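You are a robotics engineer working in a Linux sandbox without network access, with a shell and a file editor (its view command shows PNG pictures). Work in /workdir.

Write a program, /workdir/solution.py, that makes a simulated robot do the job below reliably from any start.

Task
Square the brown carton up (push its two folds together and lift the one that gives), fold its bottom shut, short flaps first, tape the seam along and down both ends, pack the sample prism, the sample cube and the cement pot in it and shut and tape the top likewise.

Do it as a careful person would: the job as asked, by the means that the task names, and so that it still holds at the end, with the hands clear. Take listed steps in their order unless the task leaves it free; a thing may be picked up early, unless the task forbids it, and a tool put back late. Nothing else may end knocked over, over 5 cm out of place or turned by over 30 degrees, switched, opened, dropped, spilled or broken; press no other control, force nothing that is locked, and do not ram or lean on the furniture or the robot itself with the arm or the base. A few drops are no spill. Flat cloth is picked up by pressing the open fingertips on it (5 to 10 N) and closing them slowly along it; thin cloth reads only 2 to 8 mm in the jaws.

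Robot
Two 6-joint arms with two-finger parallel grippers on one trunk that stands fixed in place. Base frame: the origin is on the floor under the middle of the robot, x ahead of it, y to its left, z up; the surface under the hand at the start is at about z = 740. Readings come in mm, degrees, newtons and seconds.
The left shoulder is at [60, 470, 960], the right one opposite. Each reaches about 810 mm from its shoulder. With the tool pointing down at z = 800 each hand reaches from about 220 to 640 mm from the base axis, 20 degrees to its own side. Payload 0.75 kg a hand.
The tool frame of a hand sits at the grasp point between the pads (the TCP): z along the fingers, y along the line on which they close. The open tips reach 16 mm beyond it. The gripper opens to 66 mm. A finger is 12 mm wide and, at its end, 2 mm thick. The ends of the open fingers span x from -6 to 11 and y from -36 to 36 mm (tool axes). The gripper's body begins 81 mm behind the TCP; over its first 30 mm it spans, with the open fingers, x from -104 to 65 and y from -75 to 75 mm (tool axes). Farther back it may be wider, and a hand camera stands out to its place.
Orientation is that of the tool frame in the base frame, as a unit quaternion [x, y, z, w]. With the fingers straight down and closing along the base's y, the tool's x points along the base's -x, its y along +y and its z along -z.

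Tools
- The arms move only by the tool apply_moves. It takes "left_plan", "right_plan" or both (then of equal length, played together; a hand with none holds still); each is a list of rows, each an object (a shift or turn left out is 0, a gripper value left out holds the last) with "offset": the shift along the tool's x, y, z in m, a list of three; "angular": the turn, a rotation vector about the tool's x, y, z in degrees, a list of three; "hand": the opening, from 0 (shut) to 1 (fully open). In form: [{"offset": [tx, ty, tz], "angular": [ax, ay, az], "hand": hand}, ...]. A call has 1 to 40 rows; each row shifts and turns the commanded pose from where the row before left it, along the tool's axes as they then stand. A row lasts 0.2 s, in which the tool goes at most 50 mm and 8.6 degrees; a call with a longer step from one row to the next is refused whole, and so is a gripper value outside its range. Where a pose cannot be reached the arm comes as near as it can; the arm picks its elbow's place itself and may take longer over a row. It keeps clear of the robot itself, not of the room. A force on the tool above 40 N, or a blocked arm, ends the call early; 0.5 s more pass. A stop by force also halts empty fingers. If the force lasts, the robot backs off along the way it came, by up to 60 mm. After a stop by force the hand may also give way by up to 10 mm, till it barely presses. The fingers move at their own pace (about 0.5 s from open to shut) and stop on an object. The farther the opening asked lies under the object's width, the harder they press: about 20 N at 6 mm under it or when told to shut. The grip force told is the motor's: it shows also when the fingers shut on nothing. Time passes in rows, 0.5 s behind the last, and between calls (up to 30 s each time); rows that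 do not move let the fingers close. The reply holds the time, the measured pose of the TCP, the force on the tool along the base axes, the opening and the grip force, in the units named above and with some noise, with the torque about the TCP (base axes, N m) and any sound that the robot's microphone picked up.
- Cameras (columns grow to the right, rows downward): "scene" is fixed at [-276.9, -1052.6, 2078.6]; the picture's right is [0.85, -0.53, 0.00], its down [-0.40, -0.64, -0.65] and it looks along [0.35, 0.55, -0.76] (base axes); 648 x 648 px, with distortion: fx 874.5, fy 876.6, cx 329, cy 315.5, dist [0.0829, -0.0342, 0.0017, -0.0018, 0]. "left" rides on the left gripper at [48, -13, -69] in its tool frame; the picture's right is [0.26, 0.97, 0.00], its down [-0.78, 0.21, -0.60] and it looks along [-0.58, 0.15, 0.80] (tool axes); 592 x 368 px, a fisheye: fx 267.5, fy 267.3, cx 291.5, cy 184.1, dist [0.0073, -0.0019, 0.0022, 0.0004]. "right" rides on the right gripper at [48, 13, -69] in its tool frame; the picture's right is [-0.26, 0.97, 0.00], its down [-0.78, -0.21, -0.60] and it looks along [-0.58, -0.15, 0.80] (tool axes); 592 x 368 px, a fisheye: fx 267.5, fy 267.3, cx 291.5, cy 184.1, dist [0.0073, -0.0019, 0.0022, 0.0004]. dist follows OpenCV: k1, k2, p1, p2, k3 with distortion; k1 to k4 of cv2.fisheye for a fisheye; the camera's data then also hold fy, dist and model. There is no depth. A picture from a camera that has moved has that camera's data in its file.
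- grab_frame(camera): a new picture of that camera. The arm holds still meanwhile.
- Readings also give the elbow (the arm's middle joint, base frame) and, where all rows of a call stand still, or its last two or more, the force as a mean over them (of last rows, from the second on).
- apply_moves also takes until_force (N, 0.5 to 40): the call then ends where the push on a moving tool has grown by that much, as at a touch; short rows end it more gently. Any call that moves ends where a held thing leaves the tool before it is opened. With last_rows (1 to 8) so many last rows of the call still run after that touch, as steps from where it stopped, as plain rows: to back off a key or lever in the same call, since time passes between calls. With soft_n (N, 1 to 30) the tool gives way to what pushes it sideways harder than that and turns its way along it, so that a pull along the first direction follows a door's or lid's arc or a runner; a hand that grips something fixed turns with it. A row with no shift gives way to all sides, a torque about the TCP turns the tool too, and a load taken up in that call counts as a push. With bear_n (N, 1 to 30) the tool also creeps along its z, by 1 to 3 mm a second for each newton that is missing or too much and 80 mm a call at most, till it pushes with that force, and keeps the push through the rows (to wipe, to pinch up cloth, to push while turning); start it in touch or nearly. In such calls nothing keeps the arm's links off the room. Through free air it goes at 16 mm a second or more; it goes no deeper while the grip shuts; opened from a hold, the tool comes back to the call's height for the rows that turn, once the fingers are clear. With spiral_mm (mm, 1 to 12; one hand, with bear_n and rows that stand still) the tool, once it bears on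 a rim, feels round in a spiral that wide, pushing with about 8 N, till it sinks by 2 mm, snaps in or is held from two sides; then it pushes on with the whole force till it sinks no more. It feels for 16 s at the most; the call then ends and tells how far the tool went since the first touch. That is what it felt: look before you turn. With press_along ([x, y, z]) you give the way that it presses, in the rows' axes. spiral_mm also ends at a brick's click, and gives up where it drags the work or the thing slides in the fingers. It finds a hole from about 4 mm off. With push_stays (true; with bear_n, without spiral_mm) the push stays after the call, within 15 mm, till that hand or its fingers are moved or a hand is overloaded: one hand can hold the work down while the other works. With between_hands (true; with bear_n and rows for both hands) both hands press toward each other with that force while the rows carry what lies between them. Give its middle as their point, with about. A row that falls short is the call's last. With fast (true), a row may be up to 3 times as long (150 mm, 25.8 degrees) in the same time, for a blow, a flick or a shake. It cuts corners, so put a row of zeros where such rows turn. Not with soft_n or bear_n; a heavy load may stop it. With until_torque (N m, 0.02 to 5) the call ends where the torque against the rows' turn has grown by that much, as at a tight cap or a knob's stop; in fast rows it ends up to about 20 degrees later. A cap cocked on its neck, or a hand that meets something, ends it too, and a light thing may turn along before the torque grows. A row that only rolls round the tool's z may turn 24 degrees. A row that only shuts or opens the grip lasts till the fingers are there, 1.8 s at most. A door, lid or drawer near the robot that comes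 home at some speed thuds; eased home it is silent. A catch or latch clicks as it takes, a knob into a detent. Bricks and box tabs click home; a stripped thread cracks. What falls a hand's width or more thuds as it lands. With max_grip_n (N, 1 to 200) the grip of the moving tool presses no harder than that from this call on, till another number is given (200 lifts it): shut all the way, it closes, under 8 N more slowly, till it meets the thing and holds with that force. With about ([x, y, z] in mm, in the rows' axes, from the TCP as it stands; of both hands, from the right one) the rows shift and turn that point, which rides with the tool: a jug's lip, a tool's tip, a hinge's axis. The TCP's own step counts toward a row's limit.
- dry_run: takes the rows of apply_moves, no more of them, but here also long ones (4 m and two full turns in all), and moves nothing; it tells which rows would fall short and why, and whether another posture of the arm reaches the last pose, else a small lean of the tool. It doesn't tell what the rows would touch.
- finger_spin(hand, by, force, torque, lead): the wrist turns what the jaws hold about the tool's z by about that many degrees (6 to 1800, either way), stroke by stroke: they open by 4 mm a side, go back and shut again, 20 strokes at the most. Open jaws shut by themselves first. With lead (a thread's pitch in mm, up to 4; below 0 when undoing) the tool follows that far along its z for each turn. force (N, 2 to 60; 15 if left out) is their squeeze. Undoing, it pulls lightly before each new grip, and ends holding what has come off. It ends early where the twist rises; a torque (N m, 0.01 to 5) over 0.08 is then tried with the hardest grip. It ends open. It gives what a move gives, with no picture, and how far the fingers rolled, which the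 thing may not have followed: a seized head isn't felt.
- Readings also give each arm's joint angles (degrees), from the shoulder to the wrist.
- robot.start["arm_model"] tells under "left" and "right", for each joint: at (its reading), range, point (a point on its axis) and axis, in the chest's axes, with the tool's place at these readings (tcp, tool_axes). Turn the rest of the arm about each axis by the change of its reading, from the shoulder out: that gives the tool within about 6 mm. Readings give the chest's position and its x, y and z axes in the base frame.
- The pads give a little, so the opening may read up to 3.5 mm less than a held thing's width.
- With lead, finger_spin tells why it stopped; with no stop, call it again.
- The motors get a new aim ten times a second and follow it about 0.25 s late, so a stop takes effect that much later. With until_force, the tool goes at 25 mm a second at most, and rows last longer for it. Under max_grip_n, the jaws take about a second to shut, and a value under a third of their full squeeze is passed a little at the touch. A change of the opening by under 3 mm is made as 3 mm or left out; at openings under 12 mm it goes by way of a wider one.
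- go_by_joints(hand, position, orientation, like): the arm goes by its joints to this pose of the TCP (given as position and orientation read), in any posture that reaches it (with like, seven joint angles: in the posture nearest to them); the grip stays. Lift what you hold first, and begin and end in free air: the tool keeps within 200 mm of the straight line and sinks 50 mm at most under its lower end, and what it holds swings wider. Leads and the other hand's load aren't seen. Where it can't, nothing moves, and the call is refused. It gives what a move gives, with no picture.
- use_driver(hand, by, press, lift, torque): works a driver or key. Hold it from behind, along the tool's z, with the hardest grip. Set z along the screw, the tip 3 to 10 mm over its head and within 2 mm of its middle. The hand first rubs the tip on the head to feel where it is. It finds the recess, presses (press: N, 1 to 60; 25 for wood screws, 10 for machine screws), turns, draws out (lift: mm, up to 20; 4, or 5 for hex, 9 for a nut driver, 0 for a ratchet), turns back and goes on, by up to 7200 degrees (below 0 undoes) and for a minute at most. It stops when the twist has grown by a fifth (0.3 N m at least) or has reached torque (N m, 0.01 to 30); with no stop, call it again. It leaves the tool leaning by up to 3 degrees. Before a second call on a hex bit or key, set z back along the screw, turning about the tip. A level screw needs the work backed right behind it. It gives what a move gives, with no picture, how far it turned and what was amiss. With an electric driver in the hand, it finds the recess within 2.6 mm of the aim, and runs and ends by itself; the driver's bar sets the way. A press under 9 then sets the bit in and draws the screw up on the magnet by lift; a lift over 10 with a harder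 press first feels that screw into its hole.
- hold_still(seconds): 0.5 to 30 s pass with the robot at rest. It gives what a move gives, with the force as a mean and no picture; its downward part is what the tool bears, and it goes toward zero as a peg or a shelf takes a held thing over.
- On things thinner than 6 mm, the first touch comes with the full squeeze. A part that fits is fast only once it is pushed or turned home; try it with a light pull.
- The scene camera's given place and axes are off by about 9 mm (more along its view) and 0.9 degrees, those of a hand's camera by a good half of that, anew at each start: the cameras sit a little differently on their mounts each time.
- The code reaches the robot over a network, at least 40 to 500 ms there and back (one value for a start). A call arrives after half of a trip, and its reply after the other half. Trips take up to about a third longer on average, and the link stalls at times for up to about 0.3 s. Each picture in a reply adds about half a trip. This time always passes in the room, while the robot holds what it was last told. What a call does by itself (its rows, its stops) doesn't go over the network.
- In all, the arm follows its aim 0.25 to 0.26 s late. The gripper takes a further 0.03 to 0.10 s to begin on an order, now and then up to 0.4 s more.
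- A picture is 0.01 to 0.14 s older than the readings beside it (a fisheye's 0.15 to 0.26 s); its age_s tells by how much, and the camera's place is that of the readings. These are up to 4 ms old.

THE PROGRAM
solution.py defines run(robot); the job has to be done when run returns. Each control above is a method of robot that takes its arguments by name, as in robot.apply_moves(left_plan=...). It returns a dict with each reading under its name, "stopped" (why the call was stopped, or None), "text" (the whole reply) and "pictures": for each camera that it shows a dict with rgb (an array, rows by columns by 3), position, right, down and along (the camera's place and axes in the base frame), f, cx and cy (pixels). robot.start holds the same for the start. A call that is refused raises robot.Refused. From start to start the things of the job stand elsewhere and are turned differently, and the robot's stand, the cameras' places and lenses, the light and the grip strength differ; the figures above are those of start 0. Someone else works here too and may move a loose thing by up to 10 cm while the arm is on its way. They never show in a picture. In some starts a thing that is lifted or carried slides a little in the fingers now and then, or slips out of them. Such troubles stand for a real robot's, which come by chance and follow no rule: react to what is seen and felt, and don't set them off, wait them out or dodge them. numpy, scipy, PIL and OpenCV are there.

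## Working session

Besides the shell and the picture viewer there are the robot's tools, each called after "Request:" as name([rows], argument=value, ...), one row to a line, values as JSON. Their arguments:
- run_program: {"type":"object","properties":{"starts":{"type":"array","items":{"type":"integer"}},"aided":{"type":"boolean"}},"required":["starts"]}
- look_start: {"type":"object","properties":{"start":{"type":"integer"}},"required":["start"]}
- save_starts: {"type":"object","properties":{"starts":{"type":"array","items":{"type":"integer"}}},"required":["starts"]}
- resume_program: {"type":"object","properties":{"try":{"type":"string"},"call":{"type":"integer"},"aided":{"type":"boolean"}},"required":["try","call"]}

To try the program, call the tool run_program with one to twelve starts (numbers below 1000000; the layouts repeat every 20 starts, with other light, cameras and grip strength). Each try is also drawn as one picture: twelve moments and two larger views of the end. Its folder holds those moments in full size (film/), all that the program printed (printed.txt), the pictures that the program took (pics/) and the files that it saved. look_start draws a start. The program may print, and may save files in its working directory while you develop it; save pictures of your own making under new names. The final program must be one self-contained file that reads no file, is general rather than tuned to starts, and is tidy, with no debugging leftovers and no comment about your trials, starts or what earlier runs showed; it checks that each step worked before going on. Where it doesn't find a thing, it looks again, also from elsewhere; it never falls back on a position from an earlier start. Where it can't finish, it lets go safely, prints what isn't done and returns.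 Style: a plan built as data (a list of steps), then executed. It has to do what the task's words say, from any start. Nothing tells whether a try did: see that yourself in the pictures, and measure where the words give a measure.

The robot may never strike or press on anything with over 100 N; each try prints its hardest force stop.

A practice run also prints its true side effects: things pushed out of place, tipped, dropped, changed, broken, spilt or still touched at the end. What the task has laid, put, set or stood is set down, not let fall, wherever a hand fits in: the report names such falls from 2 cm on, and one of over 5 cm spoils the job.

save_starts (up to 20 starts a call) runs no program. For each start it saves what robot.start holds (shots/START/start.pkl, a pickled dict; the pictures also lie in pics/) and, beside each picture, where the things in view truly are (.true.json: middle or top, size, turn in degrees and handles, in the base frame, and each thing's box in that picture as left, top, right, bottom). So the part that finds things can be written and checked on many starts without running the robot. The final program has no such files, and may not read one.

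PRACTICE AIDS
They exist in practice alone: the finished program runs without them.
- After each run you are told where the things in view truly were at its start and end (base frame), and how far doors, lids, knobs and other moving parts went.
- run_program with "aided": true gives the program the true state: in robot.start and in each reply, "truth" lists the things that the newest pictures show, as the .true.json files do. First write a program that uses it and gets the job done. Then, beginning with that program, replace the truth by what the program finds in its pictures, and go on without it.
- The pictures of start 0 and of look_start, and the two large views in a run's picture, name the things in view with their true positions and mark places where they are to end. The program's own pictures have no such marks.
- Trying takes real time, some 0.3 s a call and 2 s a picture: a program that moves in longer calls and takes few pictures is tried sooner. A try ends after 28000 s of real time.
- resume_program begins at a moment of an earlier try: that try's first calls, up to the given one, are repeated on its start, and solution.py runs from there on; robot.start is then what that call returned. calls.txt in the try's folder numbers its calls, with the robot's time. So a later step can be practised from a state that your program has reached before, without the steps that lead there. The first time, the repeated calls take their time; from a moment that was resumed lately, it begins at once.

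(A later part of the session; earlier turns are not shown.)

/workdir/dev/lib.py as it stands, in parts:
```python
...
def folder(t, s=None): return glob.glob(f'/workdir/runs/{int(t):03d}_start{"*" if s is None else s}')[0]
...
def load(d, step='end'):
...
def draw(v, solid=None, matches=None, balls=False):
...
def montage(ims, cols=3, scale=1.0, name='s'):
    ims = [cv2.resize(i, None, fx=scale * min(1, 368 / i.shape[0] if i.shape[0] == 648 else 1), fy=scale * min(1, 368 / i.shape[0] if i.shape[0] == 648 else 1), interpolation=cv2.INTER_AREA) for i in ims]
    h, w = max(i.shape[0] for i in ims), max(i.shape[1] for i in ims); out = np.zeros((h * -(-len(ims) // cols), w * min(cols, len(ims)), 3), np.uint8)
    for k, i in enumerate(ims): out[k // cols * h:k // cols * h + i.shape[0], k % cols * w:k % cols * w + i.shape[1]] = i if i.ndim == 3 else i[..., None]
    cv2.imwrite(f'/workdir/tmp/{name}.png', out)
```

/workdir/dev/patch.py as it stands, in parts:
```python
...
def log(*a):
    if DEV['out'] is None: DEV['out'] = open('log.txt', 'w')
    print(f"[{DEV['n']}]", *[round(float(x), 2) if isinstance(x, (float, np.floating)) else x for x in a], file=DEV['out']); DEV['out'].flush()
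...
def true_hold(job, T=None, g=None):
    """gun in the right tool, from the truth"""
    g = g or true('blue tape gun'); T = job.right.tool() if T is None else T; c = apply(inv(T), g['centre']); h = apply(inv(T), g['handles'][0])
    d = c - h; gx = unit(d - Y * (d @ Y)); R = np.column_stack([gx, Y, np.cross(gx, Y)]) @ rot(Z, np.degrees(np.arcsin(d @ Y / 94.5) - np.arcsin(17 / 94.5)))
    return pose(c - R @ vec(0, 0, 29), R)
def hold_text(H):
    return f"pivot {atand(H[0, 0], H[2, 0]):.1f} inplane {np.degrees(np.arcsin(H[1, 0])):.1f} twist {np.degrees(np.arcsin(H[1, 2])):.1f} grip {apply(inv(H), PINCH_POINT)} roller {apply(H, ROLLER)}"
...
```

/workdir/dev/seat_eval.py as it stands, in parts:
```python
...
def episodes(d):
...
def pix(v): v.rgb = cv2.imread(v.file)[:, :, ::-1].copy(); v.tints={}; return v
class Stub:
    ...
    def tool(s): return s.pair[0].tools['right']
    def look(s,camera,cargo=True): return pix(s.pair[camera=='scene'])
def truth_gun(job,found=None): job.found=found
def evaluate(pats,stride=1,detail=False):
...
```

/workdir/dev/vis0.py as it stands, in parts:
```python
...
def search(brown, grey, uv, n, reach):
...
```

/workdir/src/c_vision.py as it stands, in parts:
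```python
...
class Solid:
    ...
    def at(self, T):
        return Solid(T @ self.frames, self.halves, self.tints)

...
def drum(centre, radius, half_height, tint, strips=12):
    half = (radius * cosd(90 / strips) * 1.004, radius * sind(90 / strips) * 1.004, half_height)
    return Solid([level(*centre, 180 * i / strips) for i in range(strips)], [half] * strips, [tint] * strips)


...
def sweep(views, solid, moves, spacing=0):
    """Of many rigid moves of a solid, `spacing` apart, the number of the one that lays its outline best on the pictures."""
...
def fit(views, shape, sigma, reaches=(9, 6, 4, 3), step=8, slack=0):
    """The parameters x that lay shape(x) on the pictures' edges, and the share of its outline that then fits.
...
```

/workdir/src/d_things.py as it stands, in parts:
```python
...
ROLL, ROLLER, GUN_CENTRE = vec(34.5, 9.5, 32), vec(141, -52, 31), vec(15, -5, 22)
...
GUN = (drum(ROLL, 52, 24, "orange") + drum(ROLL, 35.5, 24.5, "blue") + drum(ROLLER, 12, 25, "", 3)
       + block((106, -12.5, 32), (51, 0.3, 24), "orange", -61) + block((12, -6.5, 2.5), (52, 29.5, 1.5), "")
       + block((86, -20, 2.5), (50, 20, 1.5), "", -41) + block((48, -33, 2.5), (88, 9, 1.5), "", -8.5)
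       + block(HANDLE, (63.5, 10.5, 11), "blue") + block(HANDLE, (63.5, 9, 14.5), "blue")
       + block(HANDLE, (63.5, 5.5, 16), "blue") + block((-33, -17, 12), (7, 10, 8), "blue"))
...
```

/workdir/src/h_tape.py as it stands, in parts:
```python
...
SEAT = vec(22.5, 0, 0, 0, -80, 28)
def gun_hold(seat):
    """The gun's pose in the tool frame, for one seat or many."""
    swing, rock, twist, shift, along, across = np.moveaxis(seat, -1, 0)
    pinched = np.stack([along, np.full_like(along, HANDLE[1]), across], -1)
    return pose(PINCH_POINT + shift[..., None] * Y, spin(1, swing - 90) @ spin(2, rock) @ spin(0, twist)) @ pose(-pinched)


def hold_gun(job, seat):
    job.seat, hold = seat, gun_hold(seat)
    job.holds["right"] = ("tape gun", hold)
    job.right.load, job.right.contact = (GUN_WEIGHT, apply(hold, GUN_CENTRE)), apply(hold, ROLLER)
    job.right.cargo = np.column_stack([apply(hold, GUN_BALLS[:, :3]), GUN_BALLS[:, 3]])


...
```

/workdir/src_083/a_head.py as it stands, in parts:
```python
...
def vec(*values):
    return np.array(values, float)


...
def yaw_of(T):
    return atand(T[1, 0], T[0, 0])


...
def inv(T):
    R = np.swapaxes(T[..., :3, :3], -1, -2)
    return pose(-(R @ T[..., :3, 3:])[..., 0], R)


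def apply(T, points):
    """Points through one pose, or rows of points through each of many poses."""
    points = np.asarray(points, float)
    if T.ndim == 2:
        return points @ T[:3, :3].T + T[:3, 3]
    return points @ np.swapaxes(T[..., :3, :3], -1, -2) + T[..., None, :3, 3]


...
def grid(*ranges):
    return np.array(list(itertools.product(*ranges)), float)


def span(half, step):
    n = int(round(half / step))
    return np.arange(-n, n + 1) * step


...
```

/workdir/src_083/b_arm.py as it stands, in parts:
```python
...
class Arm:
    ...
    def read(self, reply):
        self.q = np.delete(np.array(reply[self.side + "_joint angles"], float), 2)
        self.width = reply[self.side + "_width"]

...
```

View /workdir/tmp/s.png

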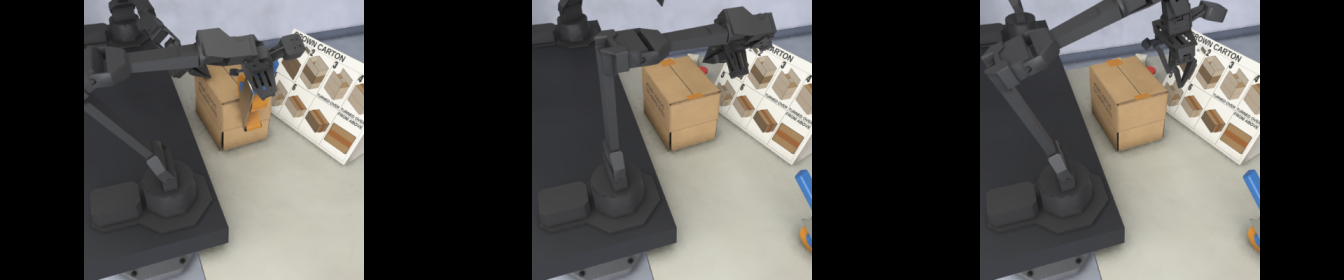

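```bash
cd /workdir && cat > tmp/a.py <<'E'
exec(open('/workdir/dev/lib.py').read())
job,vs=load(folder(88,12))
sel=[v for v in vs if 696<=v.n<=712]
print([(v.n,v.camera) for v in sel]); print(sel[-1].truth['blue tape gun'], job.gun_home[:3,3], yaw_of(job.gun_home))
montage([draw(v) for v in sel if v.camera=='right'][:4],2,.8)
E
python3 tmp/a.py; dev/r runs/088_start12 | cut -c1-120
```

```text
[(697, 'scene'), (700, 'right'), (704, 'right'), (705, 'scene'), (708, 'right'), (711, 'right'), (712, 'scene')]
{'name': 'blue tape gun', 'centre': [525.0, -696.0, 827.0], 'size': [307.0, 125.0, 58.0], 'yaw': -60.0, 'tilt': 90, 'foot_top_z': [671.0, 983.0], 'handles': [[500.0, -653.0, 908.0]], 'time': 712} [ 328.14 -705.34  740.  ] 21.785341022506188
stopped in row 8 (left hand): the held thing left the tool  
(-156,70,-68) sw 24.0/22.8 rk -0.2 at [-156 -3 70] pitch -68 true [-158 2 72] [] 144, 0.82
(-156,40,-78) sw 24.2/22.4 rk -0.0 at [-155 -2 40] pitch -77 true [-156 4 43] [] 134, 0.73
(-156,15,-86) sw 24.3/22.7 rk 0.0 at [-156 -2 11] pitch -79 true [-155 4 14] [] 135, 0.78
(-136,15,-86) sw 24.4/23.0 rk 0.2 at [-137 -1 14] pitch -82 true [-137 4 16] [] 132, 0.74
(-120,15,-86,5) sw 24.8/23.0 rk 6.5 at [-136 2 9] pitch -79 true [-138 8 10] [] 99, 0.58
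(-112,15,-86,9) sw 25.6/22.3 rk 12.4 at [-128 -5 11] pitch -76 true [-136 8 10] [r] 79, 0.44
(-122,30,-82,4) sw 25.1/22.5 rk 12.0 at [-128 -2 30] pitch -76 true [-137 7 30] [r] 79, 0.47
(-122,43,-77,4) sw 25.3/23.2 rk 10.8 at [-126 -4 42] pitch -75 true [-137 3 42] [r,r] 79, 0.46
(-126,52,-73,3) sw 24.6/22.3 rk 8.7 at [-127 -2 49] pitch -74 true [-138 7 49] [r,r] 77, 0.45
(-133,58,-70,1.5) sw 23.4/21.9 rk 6.0 at [-131 -1 55] pitch -72 true [-136 6 54] [r,r] 73, 0.44
(-136,68,-66) sw 22.9/21.9 rk 2.1 at [-126 -2 63] pitch -70 true [-134 3 61] [r,r] 84, 0.45
(-122,74,-63) sw 23.6/22.5 rk 0.2 at [-119 -4 73] pitch -64 true [-127 1 71] [r,r] 127, 0.63
(-113,70,-62,0,1) sw 23.5/23.0 rk 0.2 at [-120 -3 73] pitch -61 true [-127 0 70] [r,r] 117, 0.58
(-113,67,-62,0,6) sw 22.7/21.7 rk 2.7 at [-124 -5 65] pitch -60 true [-132 1 62] [r,r,r] 87, 0.49
(-105,67,-62,1,9) sw 22.4/21.3 rk 6.3 at [-124 -10 64] pitch -58 true [-131 -4 61] [r,r,r] 82, 0.48
(-88,67,-62,1,10) sw 23.7/21.1 rk 9.4 at [-113 -23 62] pitch -58 true [-129 -11 61] [r,r,r] 81, 0.48
(-68,67,-64,1,11) sw 23.7/20.5 rk 11.7 at [-79 -4 69] pitch -61 true [-98 11 69] [r,r,r,r] 83, 0.47
(-40,66,-62,1,11) sw 23.7/20.2 rk 11.7 at [-46 1 71] pitch -61 true [-55 16 69] [] 88, 0.38
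(0,66,-60,1,10) sw 23.7/20.7 rk 11.7 at [-5 1 71] pitch -59 true [-17 14 70] [] 78, 0.34
(40,66,-58,1,9) sw 23.7/20.2 rk 11.7 at [36 2 71] pitch -57 true [27 17 70] ['snap'] 89, 0.39
(75,67,-52,0,7) sw 23.7/20.5 rk 11.7 at [67 0 73] pitch -50 true [60 15 70] ['snap'] 62, 0.3
(100,69,-45,0,5) sw 23.7/20.3 rk 11.7 at [91 1 77] pitch -43 true [92 16 69] ['snap'] 54, 0.36
(112,69,-38,0,4) sw 23.7/19.9 rk 11.7 at [104 2 78] pitch -36 true [104 18 69] [] 25, 0.21
(122,69,-35,0,3) sw 23.7/20.2 rk 11.7 at [113 2 79] pitch -33 true [116 18 68] [] 32, 0.27
(128,70,-35,0,1) sw 23.0/21.6 rk -7.9 at [192 6 26] pitch -55 true [177 14 24] [] 84, 0.58
(138,68,-35) sw 24.5/21.6 rk -6.9 at [136 -5 69] pitch -34 true [123 8 68] [] 70, 0.43
(141,54,-35) sw 25.0/22.8 rk -6.1 at [141 3 61] pitch -34 true [129 14 62] [r] 70, 0.41
(137,52,-35,-3,0,-2) sw 26.3/24.3 rk -6.0 at [140 3 62] pitch -34 true [129 13 61] [r] 70, 0.44
(133,52,-35,-5,0,-5) sw 26.7/24.5 rk -6.2 at [135 4 64] pitch -34 true [123 15 64] [r] 73, 0.45
(131,52,-35,-6,0,-6) sw 26.8/25.2 rk -7.0 at [134 7 64] pitch -34 true [123 15 63] [r] 74, 0.46
(131,44,-35,-6,0,-6) sw 26.9/25.3 rk -6.4 at [132 12 63] pitch -33 true [120 20 64] [r] 82, 0.49
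(131,32,-35,-6,0,-6) sw 26.9/25.2 rk -2.3 at [126 16 62] pitch -29 true [119 25 64] [r] 111, 0.66
(131,18,-35,-6,0,-6) sw 26.8/26.2 rk 4.0 at [121 18 60] pitch -26 true [116 24 64] [r] 95, 0.6
(131,6,-35,-6,0,-6) sw 26.3/25.7 rk 9.7 at [116 29 62] pitch -24 true [116 33 63] [] 72, 0.47
(134,6,-42,-3,0,-4) sw 26.3/25.5 rk 9.7 at [125 28 47] pitch -37 true [116 33 63] [] 21, 0.2
(134,6,-50,-3,0,-4) sw 26.3/24.7 rk 9.7 at [121 -8 11] pitch -49 true [174 6 -5] [] 71, 0.38
(134,6,-57,-3,0,-4) sw 26.3/24.2 rk 9.7 at [121 -7 12] pitch -55 true [177 8 3] [] 86, 0.36
(170,2,-50) sw 26.3/24.7 rk 9.7 at [169 -1 2] pitch -50 true [223 13 -12] ['snap'] 72, 0.39
(300,12,-50) sw 26.3/24.7 rk 9.7 at [300 -1 13] pitch -50 true [356 12 -3] ['snap'] 56, 0.34
the tape has not gone on in one strip  56, 0.34
stopped in row 15 (right hand): the held thing left the tool  56, 0.34
the tape gun cannot be found  56, 0.34
the tape gun cannot be found  56, 0.34
the tape gun cannot be found  56, 0.34
the tape gun cannot be found  56, 0.34
```

View /workdir/tmp/s.png

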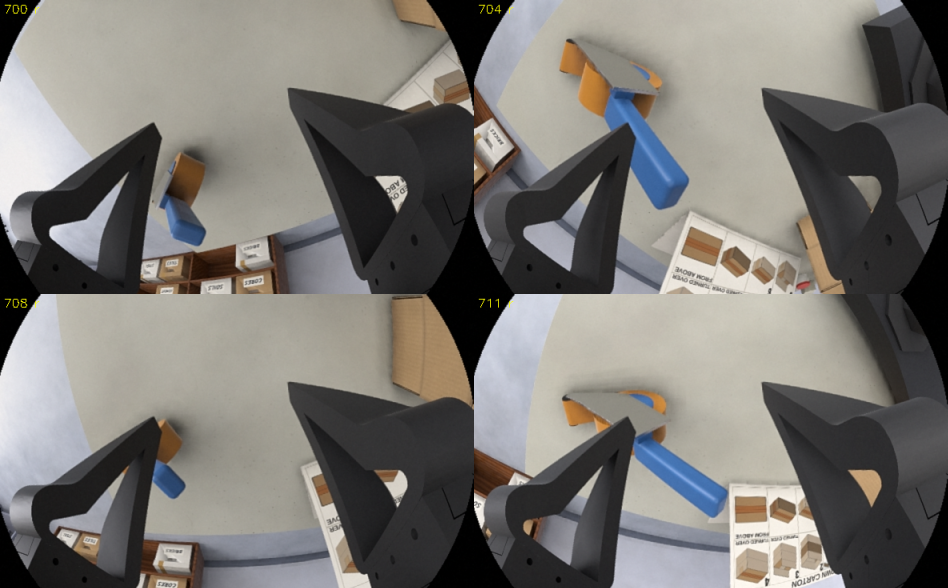

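```bash
cd /workdir && cat > tmp/a.py <<'E'
exec(open('/workdir/dev/seat_eval.py').read())
ims=[]
for s,k in ((12,1),(12,7),(9,1),(4,16)):
    name,c,off,pairs=next(episodes(folder(88,s)))
    a,b=pairs[k]; pix(a); tool=a.tools['right']; t=b.truth['blue tape gun']
    t=dict(t,centre=vec(*t['centre'])+off,handles=[vec(*t['handles'][0])+off])
    H=true_hold(None,tool,t); print(name,off,hold_text(H),apply(inv(a.T)@tool@H,ROLL))
    a.hiding=np.zeros((0,4))
    ims.append(draw(a,GUN.at(tool@H)))
montage(ims,2,1.3)
E
python3 tmp/a.py
```

```text
88:12 bot [ 0.84 -0.93  0.  ] pivot 22.5 inplane -0.3 twist 0.0 grip [-79.91 -17.55  24.43] roller [ 80.42 -35.5  218.45] [   9.56 -110.49  158.22]
88:12 bot [ 0.84 -0.93  0.  ] pivot 22.3 inplane 12.7 twist 0.0 grip [-83.13 -20.82  25.93] roller [ 82.78  19.05 222.58] [  37.98 -111.48  149.41]
88:9  bot [3.32 0.96 0.  ] pivot 22.4 inplane -0.3 twist 0.0 grip [-82.09 -17.15  26.92] roller [ 83.25 -36.18 219.58] [  14.84 -111.62  155.4 ]
88:4  bot [ 4.43 -1.67  0.  ] pivot 16.5 inplane 5.7 twist 0.0 grip [-81.   -16.59  29.82] roller [ 64.62 -13.3  227.5 ] [  30.24 -103.35  167.91]
```

View /workdir/tmp/s.png

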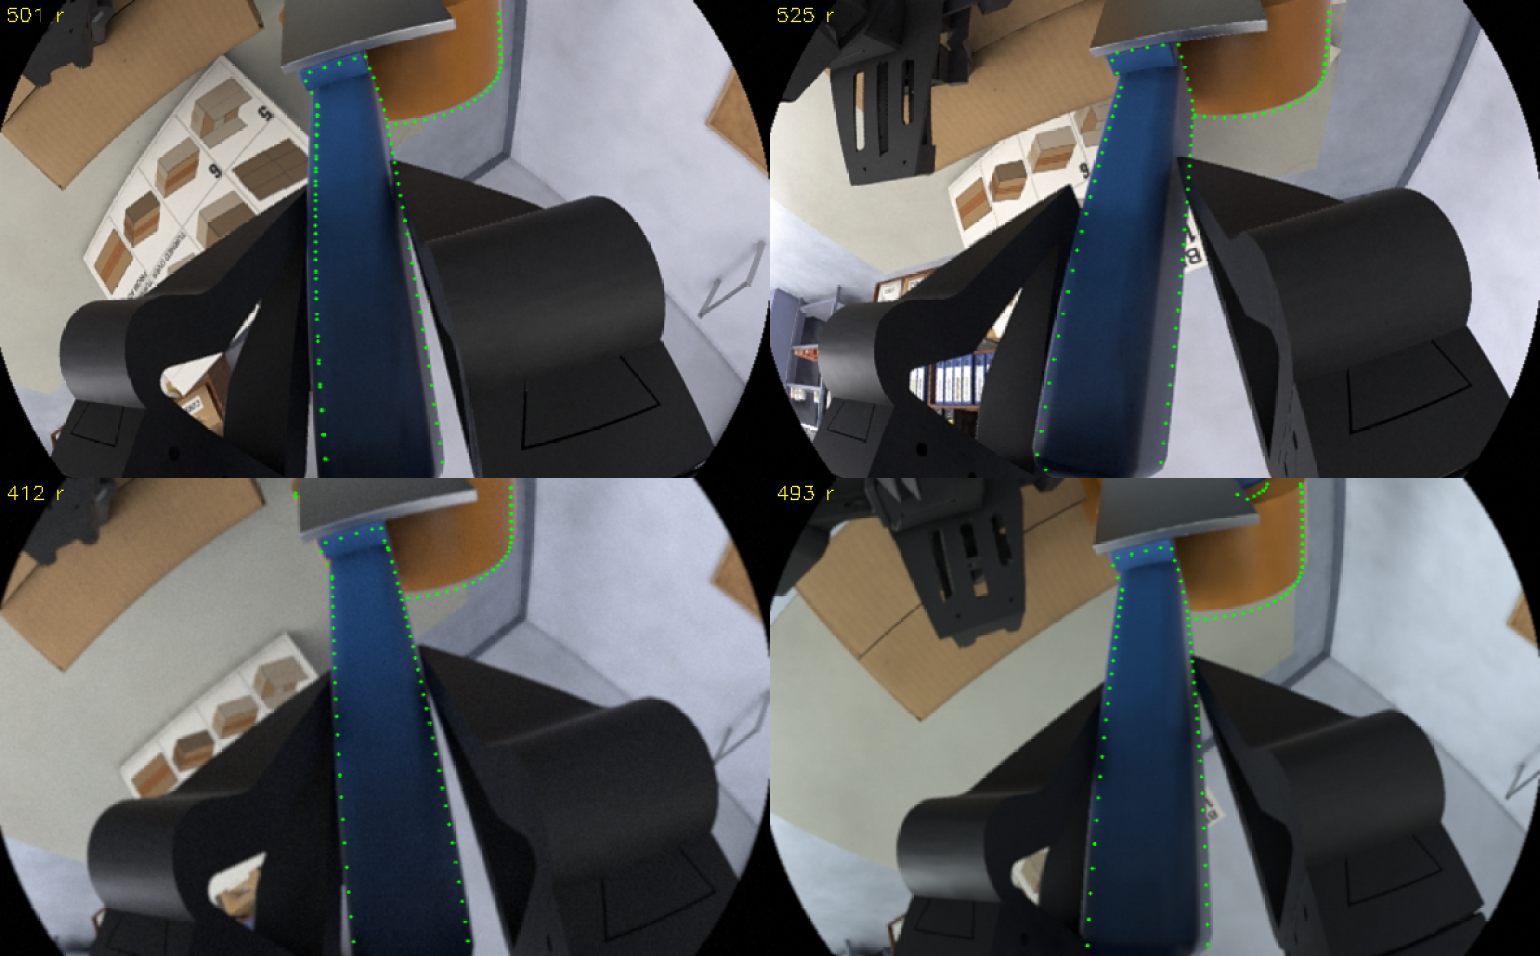

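```bash
cd /workdir && cat > tmp/b.py <<'E'
exec(open('/workdir/dev/seat_eval.py').read())
V=sys.argv[1]
if 'w' in V: GUN = GUN + drum(ROLLER, 12.3, 24, "orange", 4)
def fit_seat(job, seats, sigma):
    views, tool = [job.look("right"), job.look("scene", cargo=False)], job.right.tool()
    middle = tool @ gun_hold(seats.mean(0))
    near = np.column_stack([apply(middle, np.linspace((-70,-17,30),(-150,-17,30),5)), [17]*5])
    views[0].hiding = near
    if 'r' in V: views=views[:1]
    seat = seats[sweep(views, GUN.at(middle), tool @ gun_hold(seats) @ inv(middle), 1.5)]
    found = fit(views, lambda x: GUN.at(tool @ gun_hold(seat + x)), sigma, step=4, slack=1)
    seen = found.share > 0.4 and found.count > 20
    if seen: hold_gun(job, seat + found.x)
    truth_gun(job, found)
    return seen
def measure_gun(job):
    fit_seat(job, SEAT + grid(span(12, 2), span(3, 1), (0,), (0,), span(12, 4), (0,)), (4, 4, .3, .5, 4, 2))
def follow_gun(job):
    fit_seat(job, job.seat * (1, 0, 0, 0, 1, 1) + grid(span(5, 1), span(13, 1), *[(0,)] * 4), (3, 4, 0.3, 0.5, 2, 0.5))
evaluate(['088_*'],2)
E
(python3 tmp/b.py - > tmp/o1.txt & python3 tmp/b.py r > tmp/o2.txt; wait; python3 tmp/b.py w > tmp/o3.txt); tail -n 20 tmp/o[123].txt
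```

```text
==> tmp/o1.txt <==
88:12 bot 22 med [ 1. -2. -2.] max [8. 5. 4.] share [0.42 0.68] n 73
88:3  bot 6 med [ 2. -3.  3.] max [19.  5.  4.] share [0.51 0.55] n 40
88:3  bot 22 med [ 2. -1.  2.] max [20.  7.  4.] share [0.38 0.62] n 43
88:4  bot 22 med [-1. -6. -1.] max [ 4. 10.  3.] share [0.43 0.66] n 61
88:4  top 22 med [ 2. -3. -2.] max [5. 7. 4.] share [0.49 0.69] n 67
88:9  bot 22 med [ 1. -4. -1.] max [3. 8. 2.] share [0.49 0.66] n 66
88:9  top 21 med [ 2. -3. -0.] max [4. 6. 2.] share [0.52 0.69] n 99

==> tmp/o2.txt <==
88:12 bot 22 med [ 1. -3. -1.] max [ 3. 10.  2.] share [0.5  0.78] n 43
88:3  bot 6 med [ 3.  1. -1.] max [4. 6. 1.] share [0.48 0.57] n 36
88:3  bot 22 med [ 1.  3. -2.] max [4. 7. 4.] share [0.53 0.66] n 39
88:4  bot 22 med [-0. -4. -3.] max [ 3. 10.  5.] share [0.56 0.87] n 47
88:4  top 22 med [ 2. -3. -2.] max [ 5. 10.  4.] share [0.56 0.83] n 49
88:9  bot 22 med [-1. -5. -1.] max [3. 9. 3.] share [0.57 0.76] n 44
88:9  top 21 med [ 1. -4. -1.] max [2. 8. 4.] share [0.53 0.75] n 42

==> tmp/o3.txt <==
88:12 bot 22 med [ 1. -2. -2.] max [3. 4. 4.] share [0.57 0.72] n 85
88:3  bot 6 med [ 2. -2.  2.] max [3. 4. 4.] share [0.53 0.58] n 40
88:3  bot 22 med [ 2. -1.  1.] max [5. 6. 4.] share [0.48 0.63] n 43
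88:4  bot 22 med [-1. -6. -2.] max [ 4. 10.  3.] share [0.43 0.67] n 63
88:4  top 22 med [ 1. -3. -2.] max [5. 7. 4.] share [0.54 0.7 ] n 68
88:9  bot 22 med [ 0. -4. -1.] max [4. 8. 3.] share [0.49 0.69] n 65
88:9  top 21 med [ 2. -3. -0.] max [4. 6. 2.] share [0.54 0.72] n 99
```

```bash
cd /workdir && sed -i "s/^evaluate.*/evaluate(sys.argv[2].split(','),int(sys.argv[3]),len(sys.argv)>4)/" tmp/b.py && python3 tmp/b.py w 088_start4 3 d | head -17 | cut -c1-160
```

```text
0 [-2.  1. -5.] [ 17.6   0.6  -0.2  -1.1 -81.7  30.9] 63 0.58 pivot 17.7 inplane -0.1 twist 0.0 grip [-75.36 -20.21  34.72] roller [ 71.1
1 [-4. -6. -1.] [ 18.9  -0.1  -0.1  -0.3 -78.5  31.8] 156 0.75 pivot 17.7 inplane -0.6 twist 0.0 grip [-77.08 -17.38  34.72] roller [ 71.8
3 [-2. -9. -2.] [ 19.   -0.    0.   -0.2 -78.1  32.1] 128 0.59 pivot 17.3 inplane -0.1 twist 0.0 grip [-76.39 -17.34  34.66] roller [ 69.9
6 [-1. -7. -1.] [ 18.4   5.4  -0.1  -0.8 -79.4  31.9] 116 0.49 pivot 17.2 inplane 5.4 twist 0.0 grip [-78.11 -16.85  34.05] roller [ 70.35
9 [-0. -3. -3.] [ 18.2   7.9  -0.1   0.  -80.4  31.9] 127 0.45 pivot 18.0 inplane 8.1 twist 0.0 grip [-78.12 -18.54  33.63] roller [ 72.97
12 [ 0. -7. -1.] [ 18.5   2.9  -0.   -0.6 -80.9  31.9] 124 0.56 pivot 17.3 inplane 3.1 twist 0.0 grip [-80.49 -17.99  34.42] roller [ 71.53
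15 [ 2. -5. -1.] [ 18.8   0.8   0.1  -0.6 -80.5  32.1] 137 0.68 pivot 18.1 inplane 1.6 twist 0.0 grip [-80.92 -17.38  34.23] roller [ 74.25
18 [ 2. -6. -2.] [ 17.7   6.2  -0.2  -0.7 -82.   32.1] 127 0.63 pivot 16.7 inplane 7.0 twist 0.0 grip [-80.92 -17.58  34.51] roller [ 69.74
21 [-2. -3. -2.] [ 17.4   6.3  -0.3  -0.7 -83.3  31.7] 158 0.68 pivot 16.9 inplane 6.0 twist 0.0 grip [-81.61 -17.68  35.44] roller [ 71.63
24 [-2. -6. -2.] [ 17.9   5.8  -0.1  -0.7 -83.9  31.4] 81 0.91 pivot 16.4 inplane 5.9 twist 0.0 grip [-82.85 -17.45  35.11] roller [ 69.74
27 [-3. -3. -1.] [ 18.7  -0.6   0.1   0.2 -84.4  31.3] 153 0.78 pivot 18.0 inplane -0.7 twist 0.0 grip [-82.61 -17.57  35.3 ] roller [ 74.9
30 [-4. -1. -2.] [ 16.8  -6.    0.3   0.4 -85.9  31. ] 205 0.85 pivot 16.7 inplane -6.1 twist 0.0 grip [-82.72 -17.8   34.86] roller [ 68.7
33 [-2. -1. -2.] [ 16.9  -7.2   0.6  -0.2 -85.6  30.6] 188 0.85 pivot 16.8 inplane -6.7 twist 0.0 grip [-83.33 -16.59  34.53] roller [ 68.6
36 [-1. -1. -2.] [ 16.9  -6.5   0.6   0.2 -84.5  30.8] 167 0.78 pivot 16.9 inplane -6.1 twist 0.0 grip [-82.93 -17.55  34.01] roller [ 68.5
39 [-3. -2. -2.] [ 16.5  -6.2   0.4   0.3 -85.4  31.1] 133 0.9 pivot 16.3 inplane -6.3 twist 0.0 grip [-83.05 -17.85  34.92] roller [ 67.2
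88:4  bot 15 med [-2. -5. -2.] max [4. 9. 3.] share [0.45 0.68] n 63
0 [ 3.  2. -3.] [ 19.7  -0.1  -0.1  -0.3 -84.5  30. ] 68 0.54 pivot 19.8 inplane 0.0 twist 0.0 grip [-80.34 -20.06  32.45] roller [ 78.32
```

```bash
cd /workdir && cat > dev/onto.py <<'E'
import re,sys,glob
for d in sorted(sum([glob.glob('/workdir/runs/'+p) for p in sys.argv[1].split(',')],[])):
    L=open(d+'/log.txt').read().split('\n'); out=[]; w=None
    for l in L:
        if '  hold ' in l:
            w=re.search(r' w ([\d.]+)',l)[1]; m=re.search(r'true pivot \S+ inplane (\S+)',l); rk=m[1] if m else '?'
        if '=====' in l and out: print(d[14:],' | '.join(out)); out=[]
        if '  roll (' in l:
            wp=eval(re.search(r'roll (\(.*?\))',l)[1])
            if eval(sys.argv[2]):
                t=re.search(r'true \[(.*?)\]',l); t=[int(float(x)) for x in t[1].split()] if t else None
                out.append(f"{wp[0]},{wp[3:5]} r{rk} w{w} {t[0]},{t[2]} {'R'*l.count('rip')}".replace(', ',','))
    if out: print(d[14:],' | '.join(out))
E
python3 dev/onto.py '08[3-8]_*' 'wp[0]<-100 and wp[1]<=30' | cut -c1-200;  python3 dev/onto.py '08[78]_*' '-110<wp[0]<101' | cut -c1-330
```

```text
083_start10 -156,(0,0) r-0.4 w21.6 -149,23  | -136,(0,0) r0.3 w21.6 -134,20  | -120,(5,0) r4.7 w22.3 -129,17 R | -122,(4,0) r6.2 w22.7 -130,34 
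083_start10 -156,(0,0) r-0.7 w21.6 -148,23  | -136,(0,0) r-0.2 w21.6 -128,17  | -120,(5,0) r5.5 w22.3 -129,16  | -112,(9,0) r9.3 w25.9 -130,23 R | -122,(4,0) r7.5 w24.5 -127,33 
083_start13 -156,(0,0) r-0.0 w21.7 -156,16  | -136,(0,0) r-0.4 w21.7 -138,17  | -120,(5,0) r4.2 w22.0 -134,11  | -112,(9,0) r9.6 w26.6 -131,11 R | -122,(4,0) r9.7 w26.6 -134,30 R
083_start13 -156,(0,0) r-0.8 w21.7 -155,18  | -136,(0,0) r-0.5 w21.7 -136,17  | -120,(5,0) r4.6 w22.4 -134,14  | -112,(9,0) r10.5 w28.0 -135,17 R | -122,(4,0) r10.2 w28.3 -134,28 
083_start14 -156,(0,0) r-0.2 w21.8 -154,19  | -136,(0,0) r-0.1 w21.8 -133,15  | -120,(5,0) r4.7 w22.2 -131,12 R | -122,(4,0) r6.3 w22.7 -131,27 R
083_start14 -156,(0,0) r-0.0 w21.8 -155,19  | -136,(0,0) r-0.2 w21.8 -134,18  | -120,(5,0) r4.0 w22.0 -127,16 R | -122,(4,0) r5.9 w22.7 -127,29 R
083_start14 -156,(0,0) r0.2 w21.8 -152,17  | -136,(0,0) r-0.6 w21.8 -133,15  | -120,(5,0) r5.7 w22.4 -135,12 R | -122,(4,0) r6.6 w22.9 -136,30 R
083_start8 -156,(0,0) r0.2 w21.7 -159,12  | -136,(0,0) r-0.2 w21.7 -136,12  | -120,(5,0) r4.4 w22.0 -137,12 R | -122,(4,0) r6.6 w22.6 -136,30 R
083_start8 -156,(0,0) r0.2 w21.7 -173,8  | -136,(0,0) r0.3 w21.7 -153,4  | -120,(5,0) r2.6 w21.7 -138,2  | -112,(9,0) r6.7 w22.6 -139,-3 RR | -122,(4,0) r6.9 w22.9 -139,23 R
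087_start14 -105,(1,9) r2.6 w21.8 -113,69 RRR | -88,(1,10) r5.1 w22.4 -100,68 RRR | -68,(1,11) r6.4 w22.7 -74,69 RRRR | -40,(1,11) r5.9 w22.7 -44,68 R | 0,(1,10) r6.4 w22.7 -5,68 RRR | 40,(1,9) r6.4 w22.7 36,68 RRRR | 75,(0,7) r6.8 w22.7 71,69 RRRRRR | 100,(0,5) r6.3 w22.7 101,68 RRRRRRR
088_start12 -105,(1,9) r6.5 w23.2 -131,61 RRR | -88,(1,10) r11.4 w29.6 -129,61 RRR | -68,(1,11) r14.2 w32.6 -98,69 RRRR | -40,(1,11) r11.9 w29.8 -55,69  | 0,(1,10) r12.4 w29.8 -17,70  | 40,(1,9) r11.7 w29.8 27,70  | 75,(0,7) r11.1 w28.2 60,70  | 100,(0,5) r9.2 w26.2 92,69 
088_start3 -108,(10,) r6.7 w23.2 -136,3 
088_start3 -105,(1,9) r1.7 w21.8 -108,69 RR | -88,(1,10) r3.2 w22.2 -97,68 RRR | -68,(1,11) r6.1 w22.8 -69,69 RRRR | -40,(1,11) r6.5 w22.8 -46,69 R | 0,(1,10) r6.5 w22.8 -4,69 RR | 40,(1,9) r6.2 w22.8 38,69 RRRR | 75,(0,7) r6.3 w22.8 73,69 RRRRR | 100,(0,5) r6.1 w22.6 105,68 RRRRRRR
088_start4 -105,(1,9) r5.7 w22.6 -130,59 RRR | -88,(1,10) r6.7 w22.9 -101,67 RRR | -68,(1,11) r7.0 w22.9 -80,67 RRRR | -40,(1,11) r7.0 w22.8 -52,67 RR | 0,(1,10) r6.8 w22.8 -11,66 RRRR | 40,(1,9) r6.0 w22.8 34,66 RRRRR | 75,(0,7) r6.5 w22.8 67,66 RRRRRRR | 100,(0,5) r6.6 w22.6 95,66 RRRRRRRR
088_start4 -105,(1,9) r6.3 w22.9 -131,61 RRR | -88,(1,10) r6.7 w22.9 -103,67 RRR | -68,(1,11) r6.2 w22.9 -81,67 RRRR | -40,(1,11) r6.5 w22.9 -58,68 R | 0,(1,10) r6.6 w22.9 -16,67 RR | 40,(1,9) r6.9 w22.9 24,68 RRRR | 75,(0,7) r7.1 w22.9 59,68 RRRRRR | 100,(0,5) r6.0 w22.8 90,67 RRRRRRR
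088_start9 -105,(1,9) r5.8 w22.6 -128,60 RRR | -88,(1,10) r5.8 w22.8 -95,67 RRR | -68,(1,11) r6.1 w22.8 -76,68 RRRR | -40,(1,11) r6.3 w22.8 -52,68 R | 0,(1,10) r6.2 w22.8 -7,68 RR | 40,(1,9) r6.0 w22.8 32,67 RRRR | 75,(0,7) r6.4 w22.6 65,68 RRRRRR | 100,(0,5) r6.2 w22.6 95,68 RRRRRRR
088_start9 -105,(1,9) r3.0 w21.9 -117,69 RRR | -88,(1,10) r6.1 w22.6 -102,68 RRR | -68,(1,11) r6.6 w22.6 -73,68 RRRR | -40,(1,11) r6.5 w22.6 -47,68 R | 0,(1,10) r6.6 w22.6 -7,68 RR | 40,(1,9) r6.2 w22.6 34,68 RRR | 75,(0,7) r6.5 w22.6 69,68 RRRRR | 100,(0,5) r6.4 w22.6 99,69 RRRRRRTraceback (most recent call last):
  File "/workdir/dev/onto.py", line 3, in <module>
    L=open(d+'/log.txt').read().split('\n'); out=[]; w=None
      ~~~~^^^^^^^^^^^^^^
FileNotFoundError: [Errno 2] No such file or directory: '/workdir/runs/084_start12/log.txt'
```

```bash
cd /workdir && cat > dev/rk.py <<'E'
import re,sys,glob
T={}; order=[]
for d in sorted(sum([glob.glob('/workdir/runs/'+p) for p in sys.argv[1].split(',')],[])):
    try: L=open(d+'/log.txt').read().split('\n')
    except OSError: continue
    n=0
    for l in L:
        if '=====' in l: n=0
        if '  hold ' in l:
            w=re.search(r' w ([\d.]+)',l)[1]; m=re.search(r'true pivot \S+ inplane (\S+)',l); rk=float(m[1]) if m else 0
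        if '  roll (' in l:
            wp=re.search(r'roll (\(.*?\))',l)[1].replace(' ','')
            t=re.search(r'true \[(.*?)\]',l); t=[int(float(x)) for x in t[1].split()] if t else [0,0,0]
            k=l.count('rip'); new=k-n if k>=n else k; n=k
            T.setdefault(wp,[]).append(f"{rk:4.1f}{'!' if float(w)>24 else ' '}{t[0]:4},{t[1]:2},{t[2]:2}{'r' if new else ' '}{'S' if 'snap' in l else ''}")
for wp,r in T.items(): print(wp.ljust(26),'|'.join(r[:8]))
E
python3 dev/rk.py '087_*,088_start9,088_start4'
```

```text
(-156,70,-68)               0.2 -151, 3,71 |-0.1 -156, 1,72 |-0.1 -155, 2,72 |-0.3 -155, 3,70 |-0.2 -154, 2,71 
(-156,40,-78)              -0.0 -152, 2,41 |-0.1 -157, 3,42 |-0.4 -157, 2,42 |-0.4 -153, 3,40 | 0.0 -154, 4,40 
(-156,15,-86)              -0.3 -151, 3,16 |-0.2 -158, 4,14 | 0.0 -159, 4,20 |-0.1 -158, 6,17 |-0.4 -154, 4,15 
(-136,15,-86)              -0.2 -134, 2,14 | 0.2 -137, 4,12 | 0.2 -139, 2,20 |-0.6 -133, 1,15 |-0.2 -136, 2,14 
(-120,15,-86,5)             4.1 -130, 4, 8r| 5.4 -135, 9, 9 | 5.8 -137, 7,12 | 4.0 -133, 4,12 | 6.4 -136, 5, 6r
(-122,30,-82,4)             6.4 -131, 6,27 | 9.0!-134, 1,29 | 6.6 -138, 1,28r| 6.7 -132, 4,29 | 6.4 -136, 2,31 
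(-122,43,-77,4)             6.4 -131,-1,42r| 8.1!-134,-4,44r| 6.7 -137,-3,40r| 6.6 -133,-1,40r| 6.6 -137,-3,42r
(-126,52,-73,3)             5.8 -129, 1,50 | 6.8 -135,-3,49 | 6.7 -138,-1,49 | 6.9 -135, 0,49 | 6.4 -137,-5,51 
(-133,58,-70,1.5)           5.4 -128, 5,57 | 6.5 -133, 3,57 | 5.3 -137, 4,54 | 5.7 -132, 2,56 | 5.6 -133, 5,58 
(-136,68,-66)               2.3 -128, 4,65 | 3.1 -131,-1,63 | 0.4 -130, 5,62 | 1.2 -128, 0,63 | 2.1 -129, 1,65 
(-122,74,-63)               0.8 -119, 4,72 | 1.2 -122, 1,73 | 0.0 -125, 2,70 | 0.5 -123, 6,71 | 0.9 -121, 4,72 
(-113,70,-62,0,1)           0.4 -114, 4,72 | 1.5 -122, 0,73 |-0.2 -121, 2,70 | 1.0 -122, 2,73 | 0.5 -117, 5,72 
(-113,67,-62,0,6)           0.9 -113, 3,69r| 1.6 -124,-2,67r| 1.7 -130, 0,63r| 1.3 -122, 2,67r| 0.3 -115, 3,67r
(-105,67,-62,1,9)           2.6 -113, 3,69 | 5.7 -130, 1,59 | 6.3 -131,-3,61 | 5.8 -128,-2,60 | 3.0 -117, 5,69 
(-88,67,-62,1,10)           5.1 -100, 2,68 | 6.7 -101,-3,67 | 6.7 -103, 0,67 | 5.8  -95, 1,67 | 6.1 -102, 2,68 
(-68,67,-64,1,11)           6.4  -74,-3,69r| 7.0  -80,-1,67r| 6.2  -81, 3,67r| 6.1  -76, 1,68r| 6.6  -73, 2,68r
(-40,66,-62,1,11)           5.9  -44,-1,68r| 7.0  -52, 2,67r| 6.5  -58, 2,68r| 6.3  -52, 1,68r| 6.5  -47, 4,68r
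(0,66,-60,1,10)             6.4   -5, 0,68r| 6.8  -11, 1,66r| 6.6  -16, 2,67r| 6.2   -7, 2,68r| 6.6   -7, 0,68r
(40,66,-58,1,9)             6.4   36, 0,68r| 6.0   34, 2,66r| 6.9   24,-1,68r| 6.0   32, 3,67r| 6.2   34, 2,68r
(75,67,-52,0,7)             6.8   71,-2,69r| 6.5   67,-2,66r| 7.1   59,-2,68r| 6.4   65,-2,68r| 6.5   69, 1,68r
(100,69,-45,0,5)            6.3  101, 4,68r| 6.6   95, 4,66r| 6.0   90,-4,67r| 6.2   95,-2,68r| 6.4   99,-3,69r
(112,69,-38,0,4)            6.4  115, 4,68r| 5.9  107, 8,66r| 6.1  103, 6,68r| 6.4  107,-1,69r| 5.0  114, 2,67r
(122,69,-35,0,3)            6.4  124, 2,69 | 4.5  120, 9,65 | 5.8  113,-1,68 | 5.8  117, 7,68 |-1.7  147,-3,42 
(128,70,-35,0,1)           -1.5  152, 5,47 |-0.8  139, 5,53 |-0.7  138, 1,51 |-1.5  146, 5,49 |-1.5  128, 3,67 
(138,68,-35)               -1.5  140, 0,67 |-0.7  134, 8,66 |-1.0  128,-7,68 |-1.4  136, 9,66 |-1.8  138, 3,67 
(141,54,-35)               -1.4  143, 2,54 |-0.6  138,12,52 |-0.7  135, 1,51 |-1.5  139,13,52 |-1.3  142, 3,53 
(137,52,-35,-3,0,-2)       -2.4  142, 2,48 |-3.3  137,10,43 |-3.3  134,-1,41 |-3.7  140, 9,43 |-1.5  135, 1,51 
(133,52,-35,-5,0,-5)       -5.5  141, 0,43r|-6.1  138,11,41r|-6.2  133,-1,38r|-6.4  140, 9,38r|-4.6  136,-1,45 
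(131,52,-35,-6,0,-6)       -5.9  139,-2,47 |-7.3! 136, 4,41 |-7.8! 134, 4,38 |-6.7  137, 2,39 |-5.7  135, 1,45r
(131,44,-35,-6,0,-6)       -6.0  139,-1,41 |-7.3! 135, 7,37 |-9.1! 134,10,33r|-6.4  135, 4,35r|-6.4  136, 2,40 
(131,32,-35,-6,0,-6)       -6.0  138, 0,29r|-6.7! 133, 5,30r|-10.7! 134, 2,23 |-6.1  134, 6,25 |-6.4  136, 3,27r
(131,18,-35,-6,0,-6)       -5.9  138, 2,15r|-7.0! 133, 1,14r|-10.7! 134,-2, 7r|-6.1  134, 4,11r|-6.5  136, 2,12r
(131,4,-35,-6,0,-6)        -5.5  137, 2, 3 
(134,4,-42,-3,0,-4)        -5.6  138, 4, 2 
(134,4,-50,-3,0,-4)        -6.3  140, 1, 1 S
(134,4,-57,-3,0,-4)        -6.0  143, 2, 1 S
(170,0,-50)                -5.3  172, 5,-2 S
(300,12,-50)               -5.8  300, 0,10 S|-6.1  293,10,13 S|-5.8  291,-3, 8 S|-4.1  286,10, 7 S|-5.8  296, 6,11 S
(-112,15,-86,9)             8.3!-129, 1,14r|11.8!-138, 2,16r| 7.3!-129, 1,11r
(131,6,-35,-6,0,-6)        -6.9! 133, 7,-1 |-10.4! 133,-2,-3rS|-6.8  135, 6,-3 |-6.0  135, 2, 1 
(134,6,-42,-3,0,-4)        -6.1  133,10, 3 |-9.4! 133,-1,-1 S|-5.9  134, 5, 2 |-6.1  136, 3, 2 
(134,6,-50,-3,0,-4)        -6.2  135,12, 4 S|-9.2! 134,-1,-1 S|-6.6  138,11, 1 S|-6.1  136, 3, 4 S
(134,6,-57,-3,0,-4)        -6.5  140,13, 4 S|-9.2! 138,14, 2 S|-6.4  140,14, 3 S|-5.7  139, 7, 4 S
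(170,2,-50)                -6.3  167,10,-1 S|-5.8  151,21, 7 S|-5.9  161, 5, 1 S|-6.0  169, 6, 0 S
```

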